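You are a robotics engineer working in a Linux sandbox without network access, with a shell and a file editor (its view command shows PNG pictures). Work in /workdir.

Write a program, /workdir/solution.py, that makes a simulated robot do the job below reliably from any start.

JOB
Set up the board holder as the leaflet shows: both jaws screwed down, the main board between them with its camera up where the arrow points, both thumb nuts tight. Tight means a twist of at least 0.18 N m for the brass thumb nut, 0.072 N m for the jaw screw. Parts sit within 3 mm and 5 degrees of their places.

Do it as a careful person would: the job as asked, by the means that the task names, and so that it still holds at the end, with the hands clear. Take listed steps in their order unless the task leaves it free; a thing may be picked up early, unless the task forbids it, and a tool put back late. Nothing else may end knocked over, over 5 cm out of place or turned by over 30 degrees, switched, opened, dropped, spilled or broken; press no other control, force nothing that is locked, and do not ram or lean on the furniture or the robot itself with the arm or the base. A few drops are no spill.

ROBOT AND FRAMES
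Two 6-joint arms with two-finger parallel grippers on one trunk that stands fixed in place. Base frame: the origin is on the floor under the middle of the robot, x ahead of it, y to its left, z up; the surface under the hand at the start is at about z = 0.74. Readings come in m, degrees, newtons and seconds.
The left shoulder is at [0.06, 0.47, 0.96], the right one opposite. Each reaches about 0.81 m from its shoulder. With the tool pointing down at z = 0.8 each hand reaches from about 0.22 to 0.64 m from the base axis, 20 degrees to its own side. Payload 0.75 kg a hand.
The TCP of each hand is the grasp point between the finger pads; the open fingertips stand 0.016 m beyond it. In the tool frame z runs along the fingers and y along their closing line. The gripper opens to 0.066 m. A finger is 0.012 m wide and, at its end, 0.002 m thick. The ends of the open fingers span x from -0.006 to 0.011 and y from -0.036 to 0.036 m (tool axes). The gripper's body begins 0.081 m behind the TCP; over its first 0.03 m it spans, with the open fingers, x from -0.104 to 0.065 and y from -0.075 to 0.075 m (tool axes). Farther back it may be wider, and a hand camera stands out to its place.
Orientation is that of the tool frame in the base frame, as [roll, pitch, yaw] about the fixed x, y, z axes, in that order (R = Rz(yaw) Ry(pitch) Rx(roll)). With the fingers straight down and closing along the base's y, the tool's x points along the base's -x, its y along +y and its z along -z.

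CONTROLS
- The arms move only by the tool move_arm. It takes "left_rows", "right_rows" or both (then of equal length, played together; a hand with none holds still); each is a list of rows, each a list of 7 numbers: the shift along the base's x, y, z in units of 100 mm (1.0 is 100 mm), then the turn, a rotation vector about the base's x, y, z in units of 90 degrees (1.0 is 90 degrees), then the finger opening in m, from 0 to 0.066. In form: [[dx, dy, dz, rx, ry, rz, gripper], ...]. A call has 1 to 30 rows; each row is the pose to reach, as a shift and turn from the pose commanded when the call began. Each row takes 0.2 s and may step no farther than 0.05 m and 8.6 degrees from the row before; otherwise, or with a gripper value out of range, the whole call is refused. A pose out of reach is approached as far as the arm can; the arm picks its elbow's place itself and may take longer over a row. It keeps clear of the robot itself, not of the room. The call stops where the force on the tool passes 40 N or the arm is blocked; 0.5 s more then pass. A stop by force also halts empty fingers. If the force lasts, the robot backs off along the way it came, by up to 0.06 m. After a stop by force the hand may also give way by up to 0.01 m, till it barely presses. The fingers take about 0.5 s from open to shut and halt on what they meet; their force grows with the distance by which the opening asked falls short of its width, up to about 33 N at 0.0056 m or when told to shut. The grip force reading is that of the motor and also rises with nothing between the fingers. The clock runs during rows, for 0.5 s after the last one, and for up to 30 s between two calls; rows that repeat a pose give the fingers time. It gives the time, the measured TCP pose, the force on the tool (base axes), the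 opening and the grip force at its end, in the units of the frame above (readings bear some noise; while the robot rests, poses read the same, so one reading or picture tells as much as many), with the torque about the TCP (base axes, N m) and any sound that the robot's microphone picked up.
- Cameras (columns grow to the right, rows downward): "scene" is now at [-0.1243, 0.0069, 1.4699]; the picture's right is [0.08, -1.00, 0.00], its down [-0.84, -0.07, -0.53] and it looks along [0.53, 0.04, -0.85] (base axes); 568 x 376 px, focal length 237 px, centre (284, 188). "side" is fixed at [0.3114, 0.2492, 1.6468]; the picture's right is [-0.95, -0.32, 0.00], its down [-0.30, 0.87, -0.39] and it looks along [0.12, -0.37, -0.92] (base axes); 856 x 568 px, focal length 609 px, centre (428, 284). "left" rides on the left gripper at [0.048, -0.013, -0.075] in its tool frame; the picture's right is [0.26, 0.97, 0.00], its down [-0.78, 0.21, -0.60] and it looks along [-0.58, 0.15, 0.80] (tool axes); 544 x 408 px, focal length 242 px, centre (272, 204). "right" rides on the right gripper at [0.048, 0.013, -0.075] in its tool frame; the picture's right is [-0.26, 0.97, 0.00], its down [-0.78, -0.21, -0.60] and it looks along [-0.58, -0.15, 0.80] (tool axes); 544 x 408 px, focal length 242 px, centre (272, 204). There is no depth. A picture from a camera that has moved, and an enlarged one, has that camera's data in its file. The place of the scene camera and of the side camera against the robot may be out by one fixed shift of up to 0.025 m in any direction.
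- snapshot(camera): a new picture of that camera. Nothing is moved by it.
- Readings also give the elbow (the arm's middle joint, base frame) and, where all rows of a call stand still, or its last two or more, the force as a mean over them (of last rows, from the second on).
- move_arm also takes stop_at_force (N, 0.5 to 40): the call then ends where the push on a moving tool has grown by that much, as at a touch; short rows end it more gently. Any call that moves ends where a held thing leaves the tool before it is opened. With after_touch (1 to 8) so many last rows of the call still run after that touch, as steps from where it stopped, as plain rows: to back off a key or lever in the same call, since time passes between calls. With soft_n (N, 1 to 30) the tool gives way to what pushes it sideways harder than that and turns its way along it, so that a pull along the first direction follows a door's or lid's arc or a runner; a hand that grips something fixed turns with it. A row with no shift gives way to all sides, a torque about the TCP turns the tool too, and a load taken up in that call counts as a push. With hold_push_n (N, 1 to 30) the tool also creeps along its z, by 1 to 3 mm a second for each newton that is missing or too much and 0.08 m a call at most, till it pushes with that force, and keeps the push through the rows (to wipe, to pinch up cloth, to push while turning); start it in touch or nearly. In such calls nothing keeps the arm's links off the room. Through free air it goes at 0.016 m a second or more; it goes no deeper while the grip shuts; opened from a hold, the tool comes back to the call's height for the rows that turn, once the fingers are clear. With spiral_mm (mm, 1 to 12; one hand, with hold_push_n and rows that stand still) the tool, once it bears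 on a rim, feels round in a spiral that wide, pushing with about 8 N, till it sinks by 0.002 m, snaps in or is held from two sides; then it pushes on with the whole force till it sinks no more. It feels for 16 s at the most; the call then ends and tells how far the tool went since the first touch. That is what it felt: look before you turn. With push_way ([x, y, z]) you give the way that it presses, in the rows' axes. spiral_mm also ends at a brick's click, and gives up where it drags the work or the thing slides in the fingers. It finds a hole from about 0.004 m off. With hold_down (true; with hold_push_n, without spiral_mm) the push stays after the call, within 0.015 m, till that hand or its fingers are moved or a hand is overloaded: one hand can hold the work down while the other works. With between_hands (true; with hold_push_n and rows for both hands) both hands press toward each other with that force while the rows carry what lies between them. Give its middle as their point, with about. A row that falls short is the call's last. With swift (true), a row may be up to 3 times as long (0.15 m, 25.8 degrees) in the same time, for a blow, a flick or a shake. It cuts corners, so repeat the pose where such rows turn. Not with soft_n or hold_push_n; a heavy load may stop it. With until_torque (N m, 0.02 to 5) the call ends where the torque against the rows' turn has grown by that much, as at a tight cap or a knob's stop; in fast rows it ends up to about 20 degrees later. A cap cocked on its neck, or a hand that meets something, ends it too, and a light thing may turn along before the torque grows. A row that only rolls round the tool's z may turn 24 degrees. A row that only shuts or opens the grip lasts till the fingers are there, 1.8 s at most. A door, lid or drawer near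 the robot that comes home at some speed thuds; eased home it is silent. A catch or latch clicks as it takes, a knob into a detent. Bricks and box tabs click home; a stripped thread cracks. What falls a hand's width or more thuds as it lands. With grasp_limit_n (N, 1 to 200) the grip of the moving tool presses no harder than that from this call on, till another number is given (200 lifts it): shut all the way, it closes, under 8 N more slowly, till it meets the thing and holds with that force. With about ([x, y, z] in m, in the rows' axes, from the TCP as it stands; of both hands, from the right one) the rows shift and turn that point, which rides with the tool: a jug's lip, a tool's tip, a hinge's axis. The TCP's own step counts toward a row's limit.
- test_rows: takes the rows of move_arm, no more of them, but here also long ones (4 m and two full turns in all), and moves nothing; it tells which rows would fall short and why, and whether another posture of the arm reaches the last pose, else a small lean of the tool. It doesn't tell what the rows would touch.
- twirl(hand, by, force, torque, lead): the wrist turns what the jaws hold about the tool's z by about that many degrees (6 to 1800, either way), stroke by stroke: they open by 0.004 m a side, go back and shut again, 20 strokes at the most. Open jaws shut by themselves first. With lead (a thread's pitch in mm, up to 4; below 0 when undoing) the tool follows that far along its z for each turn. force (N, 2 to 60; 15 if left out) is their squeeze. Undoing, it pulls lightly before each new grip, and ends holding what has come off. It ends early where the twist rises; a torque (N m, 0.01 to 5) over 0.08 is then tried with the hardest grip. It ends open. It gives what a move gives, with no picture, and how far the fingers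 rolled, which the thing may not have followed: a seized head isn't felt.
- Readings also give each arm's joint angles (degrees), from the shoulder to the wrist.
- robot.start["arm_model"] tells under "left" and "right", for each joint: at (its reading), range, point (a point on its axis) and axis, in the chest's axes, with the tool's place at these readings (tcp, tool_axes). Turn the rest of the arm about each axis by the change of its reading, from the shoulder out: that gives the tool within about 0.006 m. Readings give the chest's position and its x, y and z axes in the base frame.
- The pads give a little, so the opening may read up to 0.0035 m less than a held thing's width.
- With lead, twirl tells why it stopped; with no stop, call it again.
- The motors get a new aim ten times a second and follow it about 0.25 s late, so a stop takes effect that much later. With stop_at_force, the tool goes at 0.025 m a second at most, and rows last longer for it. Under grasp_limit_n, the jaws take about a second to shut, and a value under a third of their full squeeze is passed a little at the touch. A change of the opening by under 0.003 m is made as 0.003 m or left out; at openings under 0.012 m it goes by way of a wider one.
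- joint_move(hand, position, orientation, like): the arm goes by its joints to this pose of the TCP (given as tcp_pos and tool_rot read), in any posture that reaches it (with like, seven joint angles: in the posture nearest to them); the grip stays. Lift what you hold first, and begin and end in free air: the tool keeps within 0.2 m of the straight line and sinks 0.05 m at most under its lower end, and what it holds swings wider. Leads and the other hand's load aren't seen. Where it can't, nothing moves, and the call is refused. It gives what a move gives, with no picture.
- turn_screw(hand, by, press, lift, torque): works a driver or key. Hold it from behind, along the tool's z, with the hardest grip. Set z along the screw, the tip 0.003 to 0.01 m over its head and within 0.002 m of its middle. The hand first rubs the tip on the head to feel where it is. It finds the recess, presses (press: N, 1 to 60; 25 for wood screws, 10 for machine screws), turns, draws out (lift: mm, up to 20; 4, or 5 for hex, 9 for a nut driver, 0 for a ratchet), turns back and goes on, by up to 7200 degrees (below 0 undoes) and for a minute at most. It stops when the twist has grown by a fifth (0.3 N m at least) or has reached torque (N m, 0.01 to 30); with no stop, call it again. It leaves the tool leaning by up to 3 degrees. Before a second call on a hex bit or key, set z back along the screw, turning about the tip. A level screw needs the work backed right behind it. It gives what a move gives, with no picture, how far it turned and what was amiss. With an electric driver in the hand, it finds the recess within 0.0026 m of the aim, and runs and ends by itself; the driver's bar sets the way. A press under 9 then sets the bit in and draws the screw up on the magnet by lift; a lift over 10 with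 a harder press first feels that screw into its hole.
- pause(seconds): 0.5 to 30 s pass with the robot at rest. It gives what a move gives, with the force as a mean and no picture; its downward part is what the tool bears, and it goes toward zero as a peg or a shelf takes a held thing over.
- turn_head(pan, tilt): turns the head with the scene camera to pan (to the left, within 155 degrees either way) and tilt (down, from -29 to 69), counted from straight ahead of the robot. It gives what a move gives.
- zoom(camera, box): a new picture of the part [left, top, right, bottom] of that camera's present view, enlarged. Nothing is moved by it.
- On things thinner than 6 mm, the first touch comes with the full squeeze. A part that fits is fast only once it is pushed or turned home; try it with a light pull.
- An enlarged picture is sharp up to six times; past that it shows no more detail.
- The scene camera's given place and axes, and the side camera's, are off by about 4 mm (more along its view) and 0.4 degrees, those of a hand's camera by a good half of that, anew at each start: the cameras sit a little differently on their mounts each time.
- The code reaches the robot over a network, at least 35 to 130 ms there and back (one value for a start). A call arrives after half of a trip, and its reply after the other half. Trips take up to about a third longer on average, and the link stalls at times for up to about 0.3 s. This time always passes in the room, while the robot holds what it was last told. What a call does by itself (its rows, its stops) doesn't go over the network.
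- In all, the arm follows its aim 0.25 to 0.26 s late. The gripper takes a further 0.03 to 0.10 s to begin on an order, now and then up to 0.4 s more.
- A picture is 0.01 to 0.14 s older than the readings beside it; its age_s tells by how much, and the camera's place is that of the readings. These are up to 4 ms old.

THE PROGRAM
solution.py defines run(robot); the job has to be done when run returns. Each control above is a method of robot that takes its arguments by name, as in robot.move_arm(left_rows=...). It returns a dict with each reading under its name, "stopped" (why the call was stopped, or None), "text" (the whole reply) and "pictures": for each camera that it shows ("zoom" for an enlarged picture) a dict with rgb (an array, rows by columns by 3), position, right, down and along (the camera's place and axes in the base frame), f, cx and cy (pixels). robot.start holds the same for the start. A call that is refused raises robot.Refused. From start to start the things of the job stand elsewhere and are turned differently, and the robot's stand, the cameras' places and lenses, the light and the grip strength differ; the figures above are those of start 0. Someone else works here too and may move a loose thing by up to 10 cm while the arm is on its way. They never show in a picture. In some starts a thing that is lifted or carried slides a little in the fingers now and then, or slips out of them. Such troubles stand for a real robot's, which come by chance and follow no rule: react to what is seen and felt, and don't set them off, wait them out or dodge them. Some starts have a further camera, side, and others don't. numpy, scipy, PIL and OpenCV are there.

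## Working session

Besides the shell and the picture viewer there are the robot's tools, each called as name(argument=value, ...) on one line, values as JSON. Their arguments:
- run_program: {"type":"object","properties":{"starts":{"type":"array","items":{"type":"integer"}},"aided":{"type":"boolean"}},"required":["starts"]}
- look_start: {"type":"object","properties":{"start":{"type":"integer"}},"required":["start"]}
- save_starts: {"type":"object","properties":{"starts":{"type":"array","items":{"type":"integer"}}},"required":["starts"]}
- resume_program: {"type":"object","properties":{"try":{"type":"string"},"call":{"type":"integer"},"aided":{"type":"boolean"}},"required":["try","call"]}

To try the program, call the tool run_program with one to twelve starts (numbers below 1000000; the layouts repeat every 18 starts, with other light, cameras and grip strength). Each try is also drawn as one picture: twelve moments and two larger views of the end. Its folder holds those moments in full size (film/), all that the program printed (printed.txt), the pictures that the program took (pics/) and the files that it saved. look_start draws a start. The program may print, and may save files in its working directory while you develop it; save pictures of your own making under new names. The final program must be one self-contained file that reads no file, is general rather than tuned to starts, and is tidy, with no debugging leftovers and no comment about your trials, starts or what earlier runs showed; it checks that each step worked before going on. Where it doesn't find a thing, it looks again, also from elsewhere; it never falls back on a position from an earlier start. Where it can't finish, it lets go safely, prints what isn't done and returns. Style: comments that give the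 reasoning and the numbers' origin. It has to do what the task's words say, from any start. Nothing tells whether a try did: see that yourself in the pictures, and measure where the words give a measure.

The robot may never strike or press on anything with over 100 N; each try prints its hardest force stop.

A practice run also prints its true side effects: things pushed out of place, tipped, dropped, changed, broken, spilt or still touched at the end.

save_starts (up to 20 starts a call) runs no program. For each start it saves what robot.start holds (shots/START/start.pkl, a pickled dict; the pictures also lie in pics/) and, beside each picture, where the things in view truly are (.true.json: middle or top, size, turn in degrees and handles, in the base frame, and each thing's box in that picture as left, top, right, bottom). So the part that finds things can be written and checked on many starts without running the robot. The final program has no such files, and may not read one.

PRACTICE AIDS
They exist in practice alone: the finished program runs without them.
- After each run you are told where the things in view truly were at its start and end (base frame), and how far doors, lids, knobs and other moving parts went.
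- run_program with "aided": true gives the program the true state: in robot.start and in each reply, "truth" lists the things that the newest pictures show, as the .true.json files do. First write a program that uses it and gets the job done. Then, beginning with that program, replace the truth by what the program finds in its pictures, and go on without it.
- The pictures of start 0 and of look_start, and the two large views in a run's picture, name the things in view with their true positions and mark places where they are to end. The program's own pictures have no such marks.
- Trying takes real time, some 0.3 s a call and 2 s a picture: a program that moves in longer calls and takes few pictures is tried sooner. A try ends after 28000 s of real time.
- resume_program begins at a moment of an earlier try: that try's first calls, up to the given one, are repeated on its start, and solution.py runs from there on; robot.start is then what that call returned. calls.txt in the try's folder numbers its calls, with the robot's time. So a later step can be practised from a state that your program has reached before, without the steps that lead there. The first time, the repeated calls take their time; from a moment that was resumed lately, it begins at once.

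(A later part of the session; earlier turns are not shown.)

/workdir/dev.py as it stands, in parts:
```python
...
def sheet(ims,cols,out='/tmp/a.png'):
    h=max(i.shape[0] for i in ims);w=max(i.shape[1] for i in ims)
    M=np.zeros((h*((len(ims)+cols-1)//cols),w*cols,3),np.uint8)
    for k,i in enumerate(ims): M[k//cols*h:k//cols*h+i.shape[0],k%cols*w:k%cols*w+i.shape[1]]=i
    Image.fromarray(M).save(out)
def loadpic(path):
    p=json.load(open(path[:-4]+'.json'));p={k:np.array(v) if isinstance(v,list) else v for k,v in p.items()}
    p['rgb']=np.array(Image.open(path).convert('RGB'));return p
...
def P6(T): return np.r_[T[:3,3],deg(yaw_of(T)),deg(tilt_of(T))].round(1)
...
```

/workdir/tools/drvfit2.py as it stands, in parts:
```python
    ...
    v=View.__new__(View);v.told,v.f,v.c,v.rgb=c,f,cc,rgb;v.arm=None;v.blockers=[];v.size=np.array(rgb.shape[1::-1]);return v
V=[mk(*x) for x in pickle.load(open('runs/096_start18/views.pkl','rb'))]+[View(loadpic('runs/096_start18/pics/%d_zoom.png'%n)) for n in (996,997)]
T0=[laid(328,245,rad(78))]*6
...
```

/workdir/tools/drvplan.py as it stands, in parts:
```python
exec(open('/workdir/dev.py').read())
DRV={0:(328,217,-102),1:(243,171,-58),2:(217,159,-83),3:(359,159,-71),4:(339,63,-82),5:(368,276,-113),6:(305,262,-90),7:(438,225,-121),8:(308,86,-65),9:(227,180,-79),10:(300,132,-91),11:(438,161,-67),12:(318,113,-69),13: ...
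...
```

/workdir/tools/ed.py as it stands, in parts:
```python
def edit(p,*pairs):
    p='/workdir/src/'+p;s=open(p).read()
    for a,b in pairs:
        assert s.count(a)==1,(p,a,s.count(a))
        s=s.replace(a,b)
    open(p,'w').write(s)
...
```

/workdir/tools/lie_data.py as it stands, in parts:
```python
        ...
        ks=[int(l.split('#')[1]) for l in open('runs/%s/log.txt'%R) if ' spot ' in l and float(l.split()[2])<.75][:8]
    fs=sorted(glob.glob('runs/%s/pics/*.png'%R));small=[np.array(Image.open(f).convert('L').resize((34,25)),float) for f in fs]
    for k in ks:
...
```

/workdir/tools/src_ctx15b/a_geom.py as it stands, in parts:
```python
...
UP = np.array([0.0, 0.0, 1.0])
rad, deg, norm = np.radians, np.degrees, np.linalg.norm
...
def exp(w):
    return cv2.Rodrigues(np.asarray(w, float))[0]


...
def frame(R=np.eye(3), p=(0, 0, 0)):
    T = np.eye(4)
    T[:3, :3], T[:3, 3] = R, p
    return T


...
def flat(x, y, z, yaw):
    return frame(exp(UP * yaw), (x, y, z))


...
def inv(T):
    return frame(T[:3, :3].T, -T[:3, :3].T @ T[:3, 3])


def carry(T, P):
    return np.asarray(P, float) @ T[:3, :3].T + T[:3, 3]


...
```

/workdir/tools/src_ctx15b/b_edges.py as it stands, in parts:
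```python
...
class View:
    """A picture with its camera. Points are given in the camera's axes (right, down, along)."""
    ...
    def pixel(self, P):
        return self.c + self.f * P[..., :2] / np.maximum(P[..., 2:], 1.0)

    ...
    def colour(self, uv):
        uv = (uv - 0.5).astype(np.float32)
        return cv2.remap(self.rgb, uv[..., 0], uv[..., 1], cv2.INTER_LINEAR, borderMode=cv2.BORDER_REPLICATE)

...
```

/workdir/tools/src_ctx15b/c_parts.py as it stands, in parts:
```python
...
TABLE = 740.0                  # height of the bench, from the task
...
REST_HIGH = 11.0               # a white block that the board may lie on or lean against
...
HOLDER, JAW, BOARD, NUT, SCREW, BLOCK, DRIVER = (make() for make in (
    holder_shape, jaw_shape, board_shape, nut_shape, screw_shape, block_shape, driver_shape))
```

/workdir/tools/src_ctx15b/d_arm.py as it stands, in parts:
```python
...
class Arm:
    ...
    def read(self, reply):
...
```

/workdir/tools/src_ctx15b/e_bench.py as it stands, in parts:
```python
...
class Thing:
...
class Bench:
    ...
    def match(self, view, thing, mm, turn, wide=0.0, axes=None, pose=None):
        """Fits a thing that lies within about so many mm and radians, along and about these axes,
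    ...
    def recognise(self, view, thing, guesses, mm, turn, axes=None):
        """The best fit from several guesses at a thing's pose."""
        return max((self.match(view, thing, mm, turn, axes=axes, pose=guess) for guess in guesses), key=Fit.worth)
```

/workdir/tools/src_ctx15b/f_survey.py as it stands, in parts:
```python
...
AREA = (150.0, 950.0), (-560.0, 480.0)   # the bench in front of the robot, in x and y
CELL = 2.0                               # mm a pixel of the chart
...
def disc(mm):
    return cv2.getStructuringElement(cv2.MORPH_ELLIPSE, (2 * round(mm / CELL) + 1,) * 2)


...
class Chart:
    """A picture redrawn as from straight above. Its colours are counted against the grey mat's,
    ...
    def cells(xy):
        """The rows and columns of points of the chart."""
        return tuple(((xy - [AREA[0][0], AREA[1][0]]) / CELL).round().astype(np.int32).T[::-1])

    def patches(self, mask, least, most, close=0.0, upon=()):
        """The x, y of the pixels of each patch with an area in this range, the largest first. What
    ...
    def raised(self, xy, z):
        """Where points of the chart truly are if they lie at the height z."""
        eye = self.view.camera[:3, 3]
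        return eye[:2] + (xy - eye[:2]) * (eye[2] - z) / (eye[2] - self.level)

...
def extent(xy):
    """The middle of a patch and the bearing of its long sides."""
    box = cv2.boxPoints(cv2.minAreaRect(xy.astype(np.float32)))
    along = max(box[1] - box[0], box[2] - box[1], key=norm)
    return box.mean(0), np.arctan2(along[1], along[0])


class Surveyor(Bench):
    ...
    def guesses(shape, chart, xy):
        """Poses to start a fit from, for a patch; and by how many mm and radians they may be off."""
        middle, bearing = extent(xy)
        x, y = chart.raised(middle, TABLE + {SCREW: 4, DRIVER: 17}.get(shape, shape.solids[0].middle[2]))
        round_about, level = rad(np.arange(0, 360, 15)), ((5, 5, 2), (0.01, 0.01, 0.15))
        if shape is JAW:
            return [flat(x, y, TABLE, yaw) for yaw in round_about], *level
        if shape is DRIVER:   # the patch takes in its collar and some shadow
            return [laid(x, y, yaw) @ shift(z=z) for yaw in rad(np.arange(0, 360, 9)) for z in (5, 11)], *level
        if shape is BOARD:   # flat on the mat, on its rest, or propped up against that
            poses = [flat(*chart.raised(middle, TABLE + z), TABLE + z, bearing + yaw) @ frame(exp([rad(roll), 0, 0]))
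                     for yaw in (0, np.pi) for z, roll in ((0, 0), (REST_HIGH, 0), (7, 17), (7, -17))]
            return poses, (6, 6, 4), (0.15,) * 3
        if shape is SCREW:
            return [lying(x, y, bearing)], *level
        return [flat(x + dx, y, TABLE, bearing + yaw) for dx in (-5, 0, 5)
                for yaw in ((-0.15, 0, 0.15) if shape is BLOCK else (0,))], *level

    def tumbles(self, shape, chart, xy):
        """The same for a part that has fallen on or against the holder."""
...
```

View /tmp/a.png

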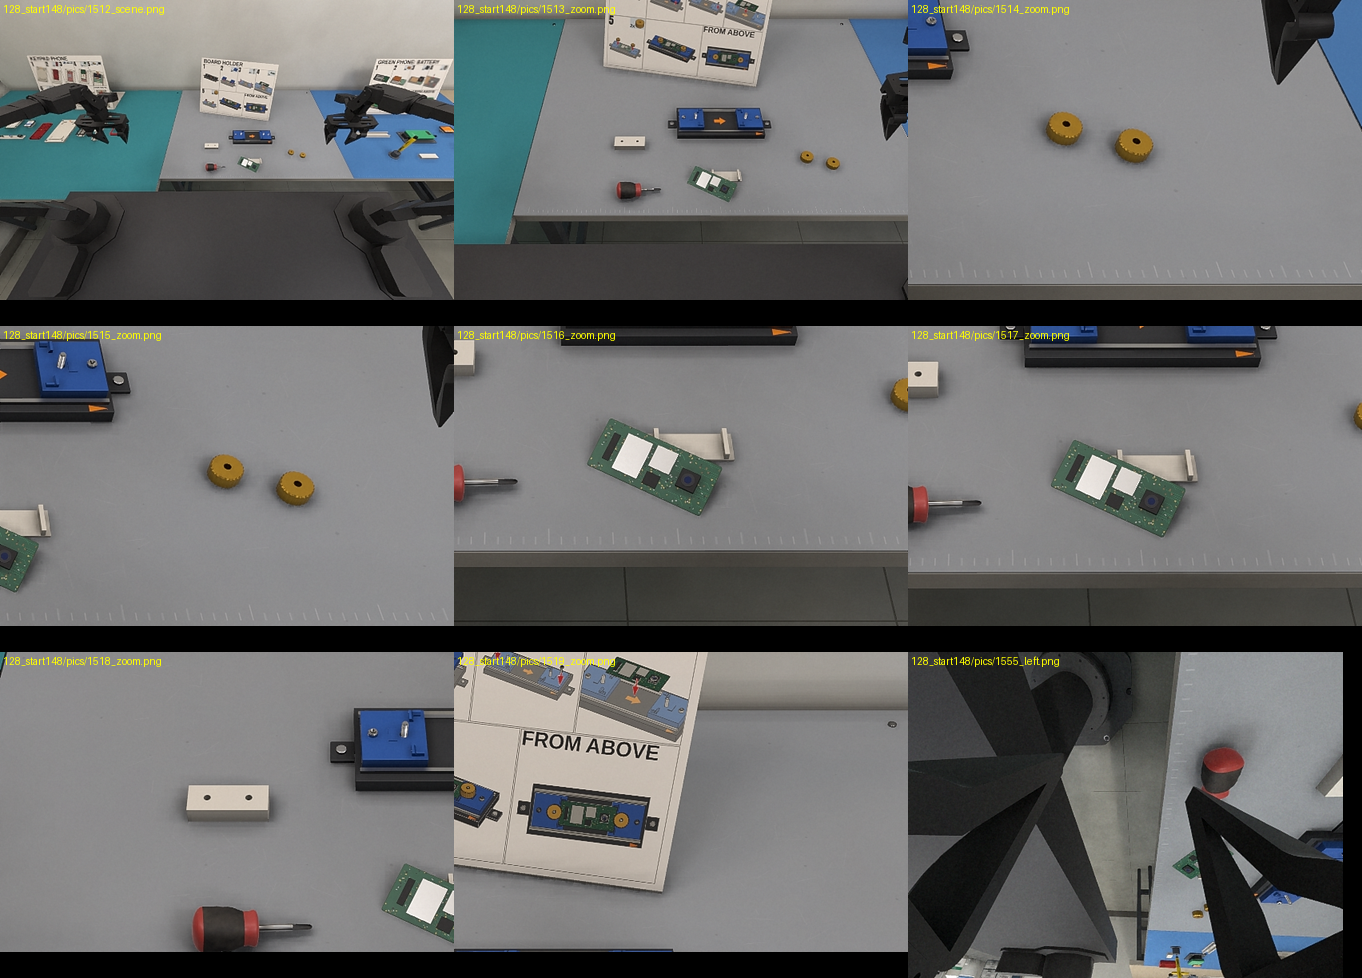

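```bash
cd /workdir && cat dev.py | head -80; cat src/b_edges.py
```

```text
"""loads the source parts for offline work"""
import glob,pickle,sys,os,time,json
for _f in sorted(glob.glob('/workdir/src/[a-y]_*.py')): exec(compile(open(_f).read(),_f,'exec'))
from PIL import Image
np.set_printoptions(precision=2,suppress=True,linewidth=200)
def draw(view,items,sc=1,crop=None,text=''):
    im=cv2.resize(np.clip(view.rgb,0,255).astype(np.uint8),None,fx=sc,fy=sc,interpolation=cv2.INTER_CUBIC)
    for it in items:
        shape,pose=it[:2];others=it[2] if len(it)>2 else ()
        gr=max(1,shape.rough*view.f/norm(pose[:3,3]));fd=find_edges(view,shape,pose,round(2*gr),others)
        if fd is None: continue
        off=misfit(view,pose,fd)[0]
        for u,o in zip(view.pixel(carry(pose,fd[0][:,:3])),off):
            cv2.circle(im,tuple(((u*sc-.5)*16).astype(int)),14,(0,255,0) if abs(o)<gr else (255,0,0),-1,cv2.LINE_AA,4)
    if crop is not None: im=im[int(crop[1]*sc):int(crop[3]*sc),int(crop[0]*sc):int(crop[2]*sc)].copy()
    cv2.putText(im,text,(4,14),0,.5,(255,0,255),1)
    return im
def sheet(ims,cols,out='/tmp/a.png'):
    h=max(i.shape[0] for i in ims);w=max(i.shape[1] for i in ims)
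    M=np.zeros((h*((len(ims)+cols-1)//cols),w*cols,3),np.uint8)
    for k,i in enumerate(ims): M[k//cols*h:k//cols*h+i.shape[0],k%cols*w:k%cols*w+i.shape[1]]=i
    Image.fromarray(M).save(out)
def loadpic(path):
    p=json.load(open(path[:-4]+'.json'));p={k:np.array(v) if isinstance(v,list) else v for k,v in p.items()}
    p['rgb']=np.array(Image.open(path).convert('RGB'));return p
def rectify(view,pose,xs,ys,z,res):
    X,Y=np.meshgrid(np.arange(xs[0],xs[1],1/res),np.arange(ys[1],ys[0],-1/res))
    return np.clip(view.colour(view.pixel(carry(pose,np.stack([X,Y,X*0+z],-1)))),0,255).astype(np.uint8)
LAY={0:(486,-28),1:(387,-78),2:(387,-78),9:(387,-78),3:(536,25),5:(536,25),17:(536,25),4:(537,-127),6:(436,22),7:(536,-78),14:(536,-78),8:(437,-78),10:(437,-28),11:(586,-78),15:(586,-78),12:(486,-77),13:(536,-28),16:(486,73)}
def P6(T): return np.r_[T[:3,3],deg(yaw_of(T)),deg(tilt_of(T))].round(1)
def G6(A,B): return (gap(A,B)*[1,1,1,57.3,57.3,57.3]).round(2)
def tip_at(p,heading,lean):
    R=posture(heading,lean);return frame(R,np.asarray(p)-R@TIP)
def txt(r): return [l for l in r['text'].split('\n') if not l.startswith(('left','right','clock','chest','head'))]
def HL(T):
    y=T[:3,1];h=np.arctan2(-y[0],y[1]);return '(h%d l%d)'%(deg(h),deg(np.arctan2(T[:3,2]@[np.cos(h),np.sin(h),0],-T[2,2])))
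def dump(path,obj,robot):
    names={id(v):k for k,v in globals().items() if isinstance(v,(Shape,type)) and getattr(v,'__module__','')==Shape.__module__}
    names[id(robot)]='robot'
    class P(pickle.Pickler):
        def persistent_id(s,o): return ('view',0,o.f,o.c,o.told,o.size) if isinstance(o,View) else names.get(id(o))
    with open(path,'wb') as f: P(f).dump(obj)
def undump(path,robot=None):
    class U(pickle.Unpickler):
        def persistent_load(s,n):
            if isinstance(n,tuple):
                v=View.__new__(View);v.f,v.c,v.told,v.size=n[2:];v.arm=None;v.blockers=[];v.rgb=None;return v
            return robot if n=='robot' else globals()[n]
    return U(open(path,'rb')).load()


# ----------------------------------------------------------------------------------------------
# Pictures, and fitting the edges of a known shape to them
# ----------------------------------------------------------------------------------------------

ANY, DARK, LIGHT, BLUE, GREEN, WARM, BARE = range(7)   # what an edge has on its inner side


def tints(rgb):
    """How strongly each kind shows; ratios, so that shade and brightness hardly count."""
    r, g, b = rgb[..., 0], rgb[..., 1], rgb[..., 2]
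    total = r + g + b + 20
    light, blue, green = 0.5 * np.log(total), (b - r) / total, (2 * g - r - b) / total
    return np.stack([0 * total, -light, light, blue, green, -blue, -green], -1)


class View:
    """A picture with its camera. Points are given in the camera's axes (right, down, along)."""

    def __init__(self, picture):
        self.rgb = cv2.GaussianBlur(picture["rgb"].astype(np.float32), (0, 0), 0.7)
        self.f, self.c = picture["f"], np.array([picture["cx"], picture["cy"]], float)
        axes = np.array([picture[k] for k in ("right", "down", "along")]).T
        self.told = frame(Rotation.from_matrix(axes).as_matrix(), np.array(picture["position"]) * 1000)
        self.size = np.array(self.rgb.shape[1::-1])
        self.blockers = []   # (solid, its pose in the camera, margin): what is known to be in the way
        self.arm = None

    @property
    def camera(self):
        return self.arm.pose @ self.arm.eye if self.arm else self.told

    def pixel(self, P):
        return self.c + self.f * P[..., :2] / np.maximum(P[..., 2:], 1.0)

    def ray(self, uv):
        xy = (np.asarray(uv, float) - self.c) / self.f
        return np.concatenate([xy, np.ones_like(xy[..., :1])], -1)

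    def colour(self, uv):
        uv = (uv - 0.5).astype(np.float32)
        return cv2.remap(self.rgb, uv[..., 0], uv[..., 1], cv2.INTER_LINEAR, borderMode=cv2.BORDER_REPLICATE)

    def shows(self, P, others=()):
        uv = self.pixel(P)
        ok = (P[:, 2] > 10) & (uv > 4).all(1) & (uv < self.size - 4).all(1)
        for solid, pose, margin in [*self.blockers, *others]:
            back = inv(pose)
            ok[ok] = ~solid.hides(back[:3, 3], carry(back, P[ok]), margin)
        return ok


class Shape:
    """Edge samples of a part. Each has a place, a tangent, a way out of the part and a kind, and
    counts where its first face looks toward the eye and (for an outline) its second looks away."""

    def __init__(self, name="", spacing=2.0, rough=0.25):
        self.name, self.spacing, self.rough = name, spacing, rough   # between samples; how far edges may stray
        self.rows, self.posts, self.skins, self.solids, self.table = [], [], [], [], None

    def radius(self):
        return self.solids[0].radius

    def add(self, P, tangent, out, kind, front=UP, back=(0, 0, 0)):
        parts = [np.broadcast_to(np.asarray(v, float), P.shape) for v in (P, tangent, out, front, back)]
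        self.rows.append(np.c_[np.hstack(parts), np.full(len(P), kind)])
        self.table = None

    def line(self, a, b, out, kind, front=UP, back=(0, 0, 0), n=None):
        a, b = np.asarray(a, float), np.asarray(b, float)
        n = n or max(2, round(norm(b - a) / self.spacing))
        self.add(a + np.outer((np.arange(n) + 1) / (n + 1), b - a), unit(b - a), out, kind, front, back)

    def patch(self, xy, z, kind):
        """A flat mark, its corners given anticlockwise."""
        P = np.c_[np.asarray(xy, float), np.full(len(xy), float(z))]
        for a, b in zip(P, np.roll(P, -1, 0)):
            self.line(a, b, np.cross(unit(b - a), UP), kind)

    def circle(self, x, y, z, r, kind, n=16, front=UP):
        out = ring(0, 0, 0, 1, n)
        self.add(out * r + (x, y, z), np.cross(UP, out), out, kind, front)

    def rim(self, z, r, face, kind, crease=None, n=24):
        """Where a round part's side meets its top (face 1) or its underside (face -1)."""
        out, end = ring(0, 0, 0, 1, n), UP * face
        P, along = out * r + UP * z, np.cross(UP, out)
        self.add(P, along, out + end, kind, end, out)
        self.add(P, along, out + end, kind, out, end)
        if crease is not None:
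            self.add(P, along, out, crease, unit(out - 0.15 * end))

    def box(self, xs, ys, zs, kind, crease=ANY, inset=0.0, foot=True):
        """An upright box: its outline, and with crease the top's edges over the sides in view."""
        self.solids.append(Solid(corners(xs, ys, zs)))
        xy = np.array([[xs[0], ys[0], 0], [xs[1], ys[0], 0], [xs[1], ys[1], 0], [xs[0], ys[1], 0]], float)
        low, high = UP * zs[0], UP * zs[1]
        for a, b in zip(xy, np.roll(xy, -1, 0)):
            along = unit(b - a)
            out, p, q = np.cross(along, UP), a + along * inset, b - along * inset
            self.line(p + high, q + high, out, kind, UP, out)
            if foot:
                self.line(p + low, q + low, out - UP, kind, out)
            if crease is not None:
                self.line(p + high, q + high, out, crease, unit(out - 0.15 * UP))
            if zs[1] - zs[0] > 8 and not inset:
                self.line(b + low, b + high, out + along, kind, out, along)
                self.line(b + low, b + high, out + along, kind, along, out)

    def post(self, x, y, r, z0, z1, kind, n=5, solid=True):
        """An upright cylinder, whose flanks depend on where it is seen from."""
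        self.posts.append((x, y, r, np.linspace(z0, z1, n + 2)[1:-1], kind))
        if solid:
            self.solids.append(Solid(np.r_[ring(x, y, z0, r), ring(x, y, z1, r)]))

    def skin(self, P, kinds):
        """A smooth body, as rings of points from its foot up, with a kind for each ring."""
        out = unit(np.cross(np.roll(P, -1, 1) - np.roll(P, 1, 1), np.gradient(P, axis=0)))
        self.skins.append((P, out, np.repeat(kinds[:, None], P.shape[1], 1)))
        return out

    def samples(self, eye):
        if self.table is None:
            self.table = np.vstack(self.rows) if self.rows else np.zeros((0, 16))
        S = self.table
        look = unit(eye - S[:, :3])
        S = S[((S[:, 9:12] * look).sum(1) > 0.02) & ((S[:, 12:15] * look).sum(1) <= 0)]
        rows = [S[:, [0, 1, 2, 3, 4, 5, 6, 7, 8, 15]]]
        for x, y, r, zs, kind in self.posts:
            to = (eye - (x, y, 0)) * (1, 1, 0)
            c = r / max(norm(to), 1e-6)
            for side in (-1, 1) if c < 0.5 else ():
                out = unit(to) * c + side * np.cross(UP, unit(to)) * np.sqrt(1 - c * c)
                rows.append([[x + r * out[0], y + r * out[1], z, *UP, *out, kind] for z in zs])
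        for P, out, kinds in self.skins:   # the outline is the border of what faces the eye
            look = unit(eye - P)
            faces = np.pad((out * look).sum(-1) > 0, ((1, 1), (0, 0)), "edge")
            at = faces[1:-1] & ~(faces[2:] & faces[:-2] & np.roll(faces, 1, 1)[1:-1] & np.roll(faces, -1, 1)[1:-1])
            rows.append(np.c_[P[at], np.cross(out, look)[at], out[at], kinds[at]])
        S = np.vstack(rows)
        for solid in self.solids:
            S = S[~solid.hides(eye, S[:, :3], -0.35)]
        return S


def find_edges(view, shape, pose, reach, others=()):
    """For each sample in view, the three best edges within reach pixels across it."""
    S = shape.samples(inv(pose)[:3, 3])
    S = S[view.shows(carry(pose, S[:, :3]), others)]
    if len(S) < 6:
        return None
    uv = view.pixel(carry(pose, S[:, :3]))
    along = unit(view.pixel(carry(pose, S[:, :3] + 0.1 * S[:, 3:6])) - uv)
    across = np.c_[along[:, 1], -along[:, 0]]
    outward = view.pixel(carry(pose, S[:, :3] + 0.1 * S[:, 6:9])) - uv
    across *= np.where((across * outward).sum(1) < 0, -1, 1)[:, None]
    s = np.arange(-reach - 3, reach + 3.01, 0.5)
    line = uv[:, None] + s[:, None] * across[:, None]
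    colours = sum(view.colour(line + k * along[:, None]) for k in (-1, 0, 1)) / 3
    step = norm(colours[:, 8:-4] - colours[:, 4:-8], axis=2)
    kind = S[:, 9].astype(int)
    tint = tints(colours)[np.arange(len(S)), :, kind]
    fall = tint[:, 1:-11] - tint[:, 11:-1]
    fitting = np.where(kind[:, None] == ANY, 1.0, np.clip(fall / 0.12, 0, 1))
    left, mid, right = step[:, :-2], step[:, 1:-1], step[:, 2:]
    score = np.where((mid > left) & (mid >= right) & (mid > 7), np.sqrt(mid) * fitting[:, 1:-1], 0)
    place = s[7:-7] + 0.25 * (left - right) / np.minimum(left - 2 * mid + right, -1e-6)
    best = np.argsort(-score, 1)[:, :3]
    score, place = np.take_along_axis(score, best, 1), np.take_along_axis(place, best, 1)
    place[(score < 0.45 * score[:, :1]) | (score < 1.5)] = 1e3
    return S, across, (across * uv).sum(1)[:, None] + place


def misfit(view, pose, found):
    """How far each sample lies from its nearest edge, and how a nudge of the pose changes that."""
    S, across, edges = found
    P = carry(pose, S[:, :3])
    off = edges - (across * view.pixel(P)).sum(1)[:, None]
    off = off[np.arange(len(S)), np.abs(off).argmin(1)]
    G = view.f / P[:, 2:] * np.c_[across, -(across * P[:, :2]).sum(1) / P[:, 2]]
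    return off, np.c_[G, np.cross(P - pose[:3, 3], G)]


class Fit:
    """A part's pose in a camera, the information of that pose, and the share of edges that agree."""

    def __init__(self, pose, info=np.zeros((6, 6)), share=0.0, count=0):
        self.pose, self.info, self.share, self.count = pose, info, share, count

    def worth(self):
        return self.share * self.count


def fit(view, shape, pose, reaches=(10, 5, 3, 2), prior=None, others=()):
    """Pulls the shape onto the picture's edges. The prior is a pose and its information."""
    mean, firm = prior or (pose, spread(30, 0.5))
    grain = max(1.0, shape.rough * view.f / norm(pose[:3, 3]))   # in pixels
    for reach in np.maximum(reaches, 2 * grain).round():
        found = find_edges(view, shape, pose, reach, others)
        if found is None:
            return Fit(pose)
        for width in np.maximum(1.5 * grain, reach * np.array([1.3, 1.0, 0.8, 0.6])):
            off, J = misfit(view, pose, found)
            # Neighbouring samples err together, so each counts for less than its own scatter says.
            weight = np.clip(1 - (off / width) ** 2, 0, 1) ** 2 / max(0.8 * grain, width / 6) ** 2
            info = J.T @ (J * weight[:, None])
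            pose = nudge(pose, np.linalg.solve(info + firm, J.T @ (weight * off) + firm @ gap(mean, pose)))
    agree = np.abs(misfit(view, pose, found)[0]) < grain
    return Fit(pose, info, agree.mean(), int(agree.sum()))


def spread(mm, turn, R=np.eye(3)):
    """The information of a pose that is uncertain by so much along and about the axes of R."""
    B = np.kron(np.eye(2), R)
    return B @ np.diag(1 / np.r_[np.broadcast_to(mm, 3), np.broadcast_to(turn, 3)] ** 2) @ B.T


def seek(view, shape, pose, span, prior=None, others=(), tries=3):
    """Fits a shape that may lie up to span pixels from where it is expected."""
    small = cv2.GaussianBlur(tints(view.rgb).astype(np.float32), (0, 0), 2.5)
    gy, gx = np.gradient(small, axis=(0, 1))
    steps = np.arange(-span, span + 1, 3.0)
    moves = np.stack(np.meshgrid(steps, steps), -1).reshape(-1, 2)
    guesses = []
    for roll in rad([-4, 0, 4]):
        turned = nudge(pose, np.r_[0, 0, 0, unit(pose[:3, 3]) * roll])
        found = find_edges(view, shape, turned, 2, others)
        if found is None:
            continue
        S, across = found[0][::2], found[1][::2]
        uv = view.pixel(carry(turned, S[:, :3]))
        at = np.clip((uv + moves[:, None]).astype(int), 0, view.size - 1)
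        kind = S[:, 9].astype(int)
        pick = (at[..., 1], at[..., 0], np.where(kind == ANY, LIGHT, kind))
        fall = -(gx[pick] * across[:, 0] + gy[pick] * across[:, 1])
        score = np.clip(np.where(kind == ANY, 0.5 * np.abs(fall), fall), -0.005, 0.025).sum(1)
        for _ in range(tries):
            k, middle = score.argmax(), uv.mean(0)
            swing = np.cross(unit(view.ray(middle)), unit(view.ray(middle + moves[k])))
            guesses.append((score[k], frame(exp(swing)) @ turned))
            score[norm(moves - moves[k], axis=1) < 9] = -1e9
    guesses.sort(key=lambda g: -g[0])
    fits = [fit(view, shape, g, (12, 8, 5, 3, 2), prior, others) for _, g in guesses[:tries + 2]]
    return max(fits, key=lambda f: f.count, default=Fit(pose))
```

```bash
cd /workdir && sed -n 1,110p src/c_parts.py; ls tools shots | head -120 | tr '\n' ' '
```

```text
# ----------------------------------------------------------------------------------------------
# The parts and the gripper, measured in close-ups. Each part stands on its own z = 0.
# ----------------------------------------------------------------------------------------------

TABLE = 740.0                  # height of the bench, from the task
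PLATE, JAW_HIGH = 13.8, 12.0   # top of the holder's plate; thickness of a jaw
STUD_X, STUD_TOP, HOLE_X = 60.0, 41.0, 88.0
JAW_X = 69.0                   # a seated jaw's middle; its holes lie 9 inward and 19 outward of that
DECK = PLATE + JAW_HIGH        # what the board, the nuts and the screws' heads come to lie on
BRACKET = 4.0                  # height of the jaws' brackets
NUT_R, NUT_HIGH, NUT_START = 14.0, 13.0, 33.0   # it slides down its stud that far before it bites
SHANK, HEAD, SHANK_R, HEAD_R = 18.0, 4.0, 2.5, 4.5
BLOCK_HIGH, BLOCK_X, BLOCK_SEAT = 16.0, 18.0, 4.4   # the screws' tips stand that high in their block
REST_HIGH = 11.0               # a white block that the board may lie on or lean against
TIP = np.array([2.5, 0.0, 16.0])   # midway between the fingertips, in the tool frame


def holder_shape():
    """The bolted base, with x along its arrow."""
    s = Shape("holder")
    s.solids.append(Solid(corners((-104, 104), (-45, 45), (0, PLATE))))
    for k in (1, -1):
        side, end = np.array([0, k, 0]), np.array([k, 0, 0])
        # The plate's far edge counts only from over 33 degrees up; lower, the rail hides it.
        for y, z, *edge in ((44.9, PLATE, side, DARK, unit(UP + 0.65 * side), side),
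                            (44.9, 0, side - UP, DARK, side), (36.65, 17.8, side, LIGHT),
                            (32.4, 17.8, -side, LIGHT, UP, -side)):
            s.line((-97, k * y, z), (97, k * y, z), *edge, n=50)
        for y0, y1 in ((-45, -14), (14, 45)):
            s.line((k * 103.9, y0, PLATE), (k * 103.9, y1, PLATE), end, DARK, UP, end)
            s.line((k * 103.9, y0, 0), (k * 103.9, y1, 0), end - UP, DARK, end)
        s.solids.append(Solid(corners((-100, 100), (k * 32, k * 36.6), (PLATE, 17.8))))
        s.circle(k * HOLE_X, 0, PLATE, 2.72, DARK)
        s.post(k * STUD_X, 0, 3, PLATE + 2, STUD_TOP - 2, LIGHT, 8)
        s.circle(k * STUD_X, 0, STUD_TOP, 2, ANY, 10)
        s.box(sorted((k * 103, k * 126)), (-12, 12), (0, 3), DARK, crease=None, foot=False, inset=2)
        s.circle(k * 116, 0, 6.4, 4.55, LIGHT)
    s.patch([(-13.6, -4.6), (0, -4.6), (0, -11), (13.85, 0), (0, 11), (0, 4.6), (-13.6, 4.6)], 14.1, WARM)
    s.patch([(82, -44.5), (98.7, -40.9), (82, -37.3)], 14.1, WARM)
    return s


def jaw_shape():
    """A jaw, with x from its brackets toward its screw hole."""
    s = Shape("jaw", 1.5)
    s.box((-29, 29), (-30, 30), (0, JAW_HIGH), BLUE)
    s.circle(STUD_X - JAW_X, 0, JAW_HIGH, 3.5, DARK, 20)
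    s.circle(HOLE_X - JAW_X, 0, JAW_HIGH, 2.9, DARK, 20)
    for k in (1, -1):
        s.solids.append(Solid(corners((-26.5, -15), (k * 15.5, k * 27), (JAW_HIGH, JAW_HIGH + BRACKET))))
    return s


def board_shape():
    """The main board, with x toward its camera: the sheet, two shields, camera, chip and socket."""
    s = Shape("board", 1.5)
    s.box((-50, 50), (-22, 22), (0, 1), GREEN, crease=None, inset=3)
    for xs, ys, top, kind in (((-30, -8), (-16, 16), 2.4, BARE), ((-4, 14), (-1, 17), 2.4, BARE),
                              ((22, 38), (-8, 8), 4.2, DARK), ((-3, 9), (-17, -6), 1.8, DARK),
                              ((-41, -35), (-12, 12), 1.5, DARK)):
        s.box(xs, ys, (1, top), kind, crease=None, foot=kind == DARK)
    return s


def nut_shape():
    s = Shape("thumb nut", rough=0.5)
    # The knurl's ribs reach the full radius; the rims average 0.42 less.
    s.rim(NUT_HIGH, NUT_R - 0.42, 1, WARM, ANY, 56)
    s.rim(0, NUT_R - 0.42, -1, WARM, None, 56)
    s.post(0, 0, NUT_R - 0.1, 0, NUT_HIGH, WARM, 6)
    s.circle(0, 0, NUT_HIGH, 3.28, ANY, 12)
    return s


def screw_shape():
    """A screw, standing on its tip. Bright steel mirrors its surroundings, so any edge counts."""
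    s = Shape("screw", rough=0.15)
    s.post(0, 0, SHANK_R, 0.5, SHANK, ANY, 16)
    s.post(0, 0, HEAD_R, SHANK, SHANK + HEAD - 1, ANY, 3)
    s.rim(SHANK, HEAD_R, -1, ANY, None, 20)
    s.circle(0, 0, SHANK + HEAD - 1, HEAD_R, ANY, 20)   # the foot of the chamfer
    s.circle(0, 0, SHANK + HEAD, 3.65, ANY, 20)         # the flat top, round the recess
    s.circle(0, 0, SHANK + HEAD, 2.87, ANY, 20)
    s.rim(0.3, SHANK_R - 0.2, -1, ANY, None, 12)
    return s


def block_shape():
    s = Shape("block", 1.5)
    s.box((-35, 35), (-14, 14), (0, BLOCK_HIGH), LIGHT, foot=False)
    return s


def driver_shape():
    """The stubby driver, standing on its tip: a black point, and a black handle with a red collar and
    cap, whose section is a rounded square. The bright shaft between them shows no edges."""
    s, circle = Shape("driver", rough=0.45), ring(0, 0, 0, 1, 48)
    square = circle / norm(circle, 2.7, 1, True) * (0.96, 1, 0)
    point = [0, 1.5, 4, 15.5], [0.9, 2.05, 2.95, 2.95]   # heights and half widths
    handle = ([42.9, 44, 46.3, 48.5, 52, 56.4, 60.4, 64.4, 74.4, 85.4, 88.4, 91.4, 93.9, 95.4],
              [9, 12.8, 13.9, 13.3, 12.6, 13.3, 15.1, 16.3, 17, 17.1, 16.7, 14.1, 10, 2.7])
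    for section, profile, joints, kinds in ((square, handle, (54.8, 87), (WARM, DARK, WARM)),
                                            (circle[::2], point, (15.5,), (DARK,))):
        zs = np.unique([*joints, *np.arange(profile[0][0], profile[0][-1] + 0.1, 1.5)])
        P = np.interp(zs, *profile)[:, None, None] * section + zs[:, None, None] * UP
        out = s.skin(P, np.array(kinds)[np.searchsorted(joints, zs)])
        for k, way in zip(np.searchsorted(zs, joints), (UP, -UP)):   # where one colour meets the next
            s.add(P[k], np.cross(UP, out[k]), way, kinds[0], out[k])
    for section, profile, rings in ((square[::4], handle, (56, 66, 87, 93.5)), (square[::6], handle, (44, 56)),
                                    (circle[::8], point, (1.5, 44))):
shots: 0 1 10 11 12 13 14 15 16 17 2 3 4 5 6 7 8 9  tools: contact.py drvfit.py drvfit2.py drvlab.py drvplan.py drvreach.py ed.py jawmargin.py klab.py lie_data.py lyingmap.py mont.py mv.py peek_solution.py play.py plot.py probe_views.py pullout.py screwlab.py seatmargin.py src_ctx10 src_ctx12 src_ctx13 src_ctx15 src_ctx15b steps.py sum.sh tips.py twist.py unused.py xp.py 
```

```bash
cd /workdir && ls shots/4 shots/4/pics; python - <<'E'
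import json,glob
for n in (4,6,11,12,14,17):
    f=glob.glob('/workdir/shots/%d/**/*scene*.true.json'%n,recursive=True)[0]
    d=json.load(open(f))
    for t in (d if isinstance(d,list) else d.get('things',d)):
        if 'board' in str(t.get('name','')) or 'rest' in str(t.get('name','')): print(n,t)
E
cat > /tmp/r148.py <<'E'
exec(open('/workdir/dev.py').read())
P='/workdir/runs/128_start148/pics/'
class B(Surveyor):
    def __init__(s): s.holder=None;s.fitted=[];s.loose=[];s.clutter=[];s.doubts=[]
    def note(s,*a): pass
b=B()
for c,z in ((1513,1516),(1522,1525),(1531,1534),(1540,1543)):
    chart=Chart(View(loadpic(P+'%d_zoom.png'%c)))
    ps=chart.patches(chart.green,1000,7000,18)
    print(c,[(len(p)*4,extent(p)) for p in ps])
    view=View(loadpic(P+'%d_zoom.png'%z))
    g,mm,turn=b.guesses(BOARD,chart,ps[0])
    th=Thing(BOARD,g[0])
    for gg in g:
        s=b.match(view,th,mm,turn,pose=gg)
        print('  ',P6(gg),'->',P6(s.place),round(s.share,2),s.count)
E
python /tmp/r148.py
```

```text
shots/4:
pics
start.pkl

shots/4/pics:
000_left.json
000_left.png
000_left.true.json
000_right.json
000_right.png
000_right.true.json
000_scene.json
000_scene.png
000_scene.true.json
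000_side.json
000_side.png
000_side.true.json
4 {'name': 'green main board', 'centre': [0.357, -0.095, 0.75], 'size': [0.1, 0.044, 0.004], 'yaw': -119.0, 'tilt': 20, 'foot_top_z': [0.74, 0.759], 'box': [300, 200, 336, 226]}
6 {'name': 'green main board', 'centre': [0.316, 0.036, 0.748], 'size': [0.1, 0.044, 0.004], 'yaw': -94.0, 'tilt': 15, 'foot_top_z': [0.74, 0.756], 'box': [260, 210, 288, 220]}
11 {'name': 'green main board', 'centre': [0.41, -0.015, 0.748], 'size': [0.1, 0.044, 0.004], 'yaw': -108.0, 'tilt': 17, 'foot_top_z': [0.74, 0.757], 'box': [299, 184, 325, 202]}
12 {'name': 'green main board', 'centre': [0.353, -0.037, 0.75], 'size': [0.1, 0.044, 0.004], 'yaw': -89.0, 'tilt': 20, 'foot_top_z': [0.74, 0.76], 'box': [200, 263, 233, 284]}
14 {'name': 'green main board', 'centre': [0.385, -0.151, 0.748], 'size': [0.1, 0.044, 0.004], 'yaw': -89.0, 'tilt': 7, 'foot_top_z': [0.74, 0.756], 'box': [329, 218, 362, 233]}
17 {'name': 'green main board', 'centre': [0.343, 0.013, 0.748], 'size': [0.1, 0.044, 0.004], 'yaw': -101.0, 'tilt': 7, 'foot_top_z': [0.74, 0.757], 'box': [236, 193, 269, 208]}
1513 [(1796, (array([ 355.77, -127.15], dtype=float32), np.float32(1.0516499))), (1616, (array([ 800.82, -188.29], dtype=float32), np.float32(1.3521274)))]
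   [ 359.6 -128.2  740.    60.3    0. ] -> [ 353.8 -118.5  753.3   59.8   28.4] 0.43 151
   [ 352.6 -126.3  751.    60.3    0. ] -> [ 351.2 -117.9  757.3   59.3   26.4] 0.44 153
   [ 355.1 -127.   747.    60.3   17. ] -> [ 351.8 -118.   756.5   59.4   26.7] 0.43 151
   [ 355.1 -127.   747.    60.3   17. ] -> [ 352.7 -118.3  755.    59.8   28.5] 0.43 150
   [ 359.6 -128.2  740.  -119.7    0. ] -> [ 349.2 -127.9  752.6 -136.2   39.4] 0.36 125
   [ 352.6 -126.3  751.  -119.7    0. ] -> [ 344.9 -128.3  758.  -133.9   37.1] 0.35 124
   [ 355.1 -127.   747.  -119.7   17. ] -> [ 346.9 -127.2  756.1 -136.    40.3] 0.37 129
   [ 355.1 -127.   747.  -119.7   17. ] -> [ 346.5 -127.1  756.6 -136.    39.3] 0.36 127
1522 [(1620, (array([ 350.23, -132.19], dtype=float32), np.float32(-0.48995763))), (1224, (array([ 798.58, -184.91], dtype=float32), np.float32(1.3521273)))]
   [ 354.  -133.1  740.   -28.1    0. ] -> [ 353.4 -134.4  738.5  -25.2   30.6] 0.25 88
   [ 347.1 -131.5  751.   -28.1    0. ] -> [ 345.4 -131.9  750.9  -25.8   32.3] 0.22 77
   [ 349.6 -132.   747.   -28.1   17. ] -> [ 347.1 -131.5  745.1  -26.1   41.8] 0.23 79
   [ 349.6 -132.   747.   -28.1   17. ] -> [ 348.3 -133.   746.9  -26.    30.5] 0.24 84
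   [ 354.  -133.1  740.   151.9    0. ] -> [ 352.8 -134.   738.2  154.6   30.3] 0.28 99
   [ 347.1 -131.5  751.   151.9    0. ] -> [ 347.2 -133.   748.8  155.6   34. ] 0.29 101
   [ 349.6 -132.   747.   151.9   17. ] -> [ 353.1 -134.4  747.7  149.5   20.3] 0.17 59
   [ 349.6 -132.   747.   151.9   17. ] -> [ 349.2 -132.5  746.6  154.5   38.8] 0.2 70
1531 [(2000, (array([ 356.56, -127.83], dtype=float32), np.float32(1.0808393))), (1724, (array([ 804.95, -191.21], dtype=float32), np.float32(1.3521274)))]
   [ 360.6 -129.1  740.    61.9    0. ] -> [ 356.4 -119.9  751.3   61.1   29.1] 0.43 152
   [ 353.2 -126.8  751.    61.9    0. ] -> [ 352.8 -118.9  756.6   60.1   25.8] 0.45 156
   [ 355.9 -127.6  747.    61.9   17. ] -> [ 353.5 -119.1  755.6   60.3   26.1] 0.44 155
   [ 355.9 -127.6  747.    61.9   17. ] -> [ 354.6 -119.5  753.9   60.8   27.7] 0.44 153
   [ 360.6 -129.1  740.  -118.1    0. ] -> [ 352.1 -129.   750.3 -137.2   41.4] 0.38 133
   [ 353.2 -126.8  751.  -118.1    0. ] -> [ 347.8 -131.5  753.9 -117.4   26.9] 0.31 110
   [ 355.9 -127.6  747.  -118.1   17. ] -> [ 349.  -130.5  753.3 -132.5   42. ] 0.35 126
   [ 355.9 -127.6  747.  -118.1   17. ] -> [ 348.3 -129.9  754.6 -134.3   37.5] 0.37 130
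1540 [(1836, (array([ 353.79, -127.21], dtype=float32), np.float32(1.042722))), (1184, (array([ 795.62, -187.69], dtype=float32), np.float32(1.3521284)))]
   [ 357.4 -128.2  740.    59.7    0. ] -> [ 350.5 -119.7  755.3   53.1   31.3] 0.37 131
   [ 350.8 -126.4  751.    59.7    0. ] -> [ 349.6 -117.3  758.5   58.8   26.4] 0.45 157
   [ 353.2 -127.   747.    59.7   17. ] -> [ 350.  -117.4  757.9   58.9   26.4] 0.45 157
   [ 353.2 -127.   747.    59.7   17. ] -> [ 346.1 -125.4  757.1   42.9   43.1] 0.36 131
   [ 357.4 -128.2  740.  -120.3    0. ] -> [ 357.1 -129.9  738.9 -135.9   38.5] 0.31 85
   [ 350.8 -126.4  751.  -120.3    0. ] -> [ 342.4 -131.   757.7 -123.7   29. ] 0.35 121
   [ 353.2 -127.   747.  -120.3   17. ] -> [ 352.8 -128.6  745.6 -136.4   39.5] 0.31 86
   [ 353.2 -127.   747.  -120.3   17. ] -> [ 344.9 -126.3  758.  -136.2   40. ] 0.37 128
```

```bash
cd /workdir && cat > /tmp/r148b.py <<'E'
exec(open('/workdir/dev.py').read())
P='/workdir/runs/128_start148/pics/'
ims=[]
for c in (1513,1522,1531,1540):
    v=View(loadpic(P+'%d_zoom.png'%c));chart=Chart(v)
    x, y = np.meshgrid(*(np.arange(*ends, CELL) for ends in AREA))
    rgb=v.colour(v.pixel(carry(inv(v.camera), np.stack([x, y, 0 * x + chart.level], -1)))).astype(np.uint8)
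    r,cc=chart.cells(np.array([[355.,-110.]]));r=r[0];cc=cc[0]
    cl=cv2.morphologyEx(chart.green.astype(np.uint8), cv2.MORPH_CLOSE, disc(18))
    for m in (rgb,np.dstack([chart.white*255,chart.green*255,chart.dark*255]),np.dstack([cl*255]*3)):
        ims.append(cv2.resize(m[r-45:r+45,cc-40:cc+40].astype(np.uint8),None,fx=3,fy=3,interpolation=0))
sheet(ims,6)
E
rm -f /tmp/a.png; python /tmp/r148b.py
```

```text
(no output)
```

View /tmp/a.png

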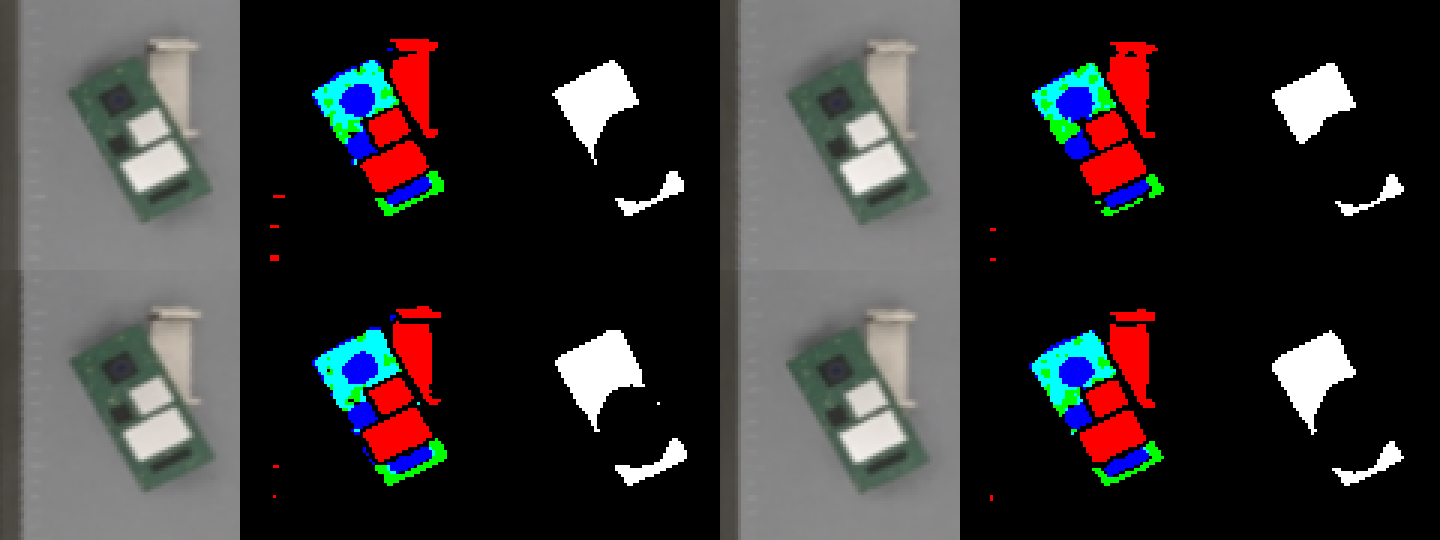

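```bash
cd /workdir && python - <<'E'
exec(open('tools/ed.py').read())
edit('f_survey.py',("""        if shape is BOARD:   # flat on the mat, on its rest, or propped up against that
            poses = [flat(*chart.raised(middle, TABLE + z), TABLE + z, bearing + yaw) @ frame(exp([rad(roll), 0, 0]))
                     for yaw in (0, np.pi) for z, roll in ((0, 0), (REST_HIGH, 0), (7, 17), (7, -17))]
            return poses, (6, 6, 4), (0.15,) * 3
""","""        if shape is BOARD:   # flat on the mat, on its rest, or propped up against that
            poses = []
            for yaw in bearing + rad([0, 90, 180, 270]):
                # Its shields' glare may leave no green but that round its camera, at its front end.
                length, width = np.ptp(xy @ exp(UP * yaw)[:2, :2], axis=0)
                poses += [flat(*chart.raised(middle, TABLE + z), TABLE + z, yaw)
                          @ frame(exp([rad(roll), 0, 0]), (min(0, length / 2 - 50), 0, 0))
                          for z, roll in ((0, 0), (REST_HIGH, 0), (7, 17), (7, -17)) if width < max(60, length)]
            return poses, (6, 6, 4), (0.15,) * 3
"""))
E
sed -i 's/for gg in g:/for gg in g[:0]:/' /tmp/r148.py; cat >> /tmp/r148.py <<'E'
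    s=b.recognise(view,th,g,mm,turn);print(len(g),P6(s.place),s.share)
E
python /tmp/r148.py
cat > /tmp/reg.py <<'E'
exec(open('/workdir/dev.py').read())
class B(Surveyor):
    def __init__(s): s.holder=None;s.fitted=[];s.loose=[];s.clutter=[];s.doubts=[]
b=B()
for run in sorted(glob.glob('/workdir/runs/1[012]*_start*')):
    ps=sorted(glob.glob(run+'/pics/*.png'),key=lambda p:int(os.path.basename(p).split('_')[0]))
    ps=[p for p in ps if not os.path.basename(p).startswith('000')]
    sc=[i for i,p in enumerate(ps) if p.endswith('scene.png')]
    if len(sc)<4 or len(ps)<300: continue
    i=sc[1];chart=Chart(View(loadpic(ps[i+1])))
    zs=[]
    for p in ps[i+2:]:
        if not p.endswith('zoom.png'): break
        zs.append(p)
    pa=[p for p in chart.patches(chart.green,1000,7000,18) if extent(p)[0][0]<560]
    if not pa or not zs: print(run[-14:],'no patch');continue
    g,mm,turn=b.guesses(BOARD,chart,pa[0]);th=Thing(BOARD,g[0])
    vs=[View(loadpic(p)) for p in zs]
    view=min(vs,key=lambda v:norm(v.pixel(carry(inv(v.camera),th.middle))-v.size/2))
    s=b.recognise(view,th,g,mm,turn)
    print(run[-12:],len(pa[0])*4,len(g),P6(s.place),round(s.share,2),end=' | ' if int(run[-1])%2 else '\n')
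E
python /tmp/reg.py
```

```text
1513 [(1796, (array([ 355.77, -127.15], dtype=float32), np.float32(1.0516499))), (1616, (array([ 800.82, -188.29], dtype=float32), np.float32(1.3521274)))]
16 [ 353.  -104.4  765.3 -118.9   21.6] 0.9942857142857143
1522 [(1620, (array([ 350.23, -132.19], dtype=float32), np.float32(-0.48995763))), (1224, (array([ 798.58, -184.91], dtype=float32), np.float32(1.3521273)))]
16 [ 355.  -104.   761.4 -118.7   23.7] 0.9942857142857143
1531 [(2000, (array([ 356.56, -127.83], dtype=float32), np.float32(1.0808393))), (1724, (array([ 804.95, -191.21], dtype=float32), np.float32(1.3521274)))]
16 [ 356.  -105.3  762.5 -118.4   22.5] 0.9942857142857143
1540 [(1836, (array([ 353.79, -127.21], dtype=float32), np.float32(1.042722))), (1184, (array([ 795.62, -187.69], dtype=float32), np.float32(1.3521284)))]
16 [ 354.6 -104.5  761.9 -118.4   23. ] 0.98
/108_start27 3900 8 [262.6  34.6 748.9 -93.5   0.3] 0.99 | /108_start31 4076 8 [ 430.1 -132.6  753.7  -71.9    0.5] 0.99 | /108_start33 4068 8 [ 454.3 -179.   758.6 -120.8    0.5] 1.0 | /108_start43 4444 8 [374.8 -82.5 765.3 -78.7   1.1] 0.97 | /108_start66 3032 8 [361.3 -42.9 750.8 -89.7  21.6] 0.98
111_start101 4664 8 [ 407.   -20.5  763.  -107.3   18.4] 0.99 | 111_start104 4136 8 [ 384.4 -156.8  759.5  -89.5    5.5] 0.96
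/111_start20 4076 8 [ 296.3    3.6  750.2 -123.1    0.5] 0.99
/111_start45 4296 8 [273.8  46.6 756.9 -93.3   0.1] 0.99 | 115_start111 4252 8 [346.3  39.  754.3 -86.3   0.3] 1.0 | 115_start112 1924 16 [ 366.4  -95.2  759.5 -118.4   23.2] 0.99
115_start113 4092 8 [ 450.1 -108.5  751.2  -64.2    0.5] 1.0 | 115_start125 4100 8 [ 337.2    7.1  760.  -101.2    7.4] 0.98 | 115_start126 4292 8 [ 339.5   81.9  752.3 -102.5    0.4] 1.0
125_start131 4304 8 [ 440.3 -119.3  756.2  -64.4    1.1] 1.0 | 125_start135 4028 8 [259.   43.6 757.6 -92.8   0.3] 0.99 | 125_start137 3268 8 [ 409.2  -20.9  751.6 -107.3   18.2] 1.0 | 126_start136 4248 8 [ 265.   -22.1  759.5 -103.2    1.4] 0.97
126_start138 3216 8 [347.8 -35.5 759.6 -89.3  21.5] 0.97
126_start139 4248 8 [ 432.8 -130.8  751.2  -71.8    0.5] 1.0 | 126_start140 3424 8 [ 389.7 -155.3  765.3  -89.     6.2] 0.97
126_start141 3212 8 [ 462.1 -156.8  755.  -120.5    0.7] 1.0 | 126_start142 4160 8 [324.8 -18.6 755.5 -99.9   0.1] 0.99
128_start144 4324 8 [ 338.8   88.4  756.1 -102.8    0.8] 1.0
128_start146 3972 8 [ 291.5    6.7  750.5 -123.2    0.2] 0.99
128_start147 4112 8 [342.8  38.8 765.4 -86.4   0.5] 1.0 | 128_start148 1852 16 [ 353.4 -104.4  764.9 -118.9   21.6] 1.0
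```

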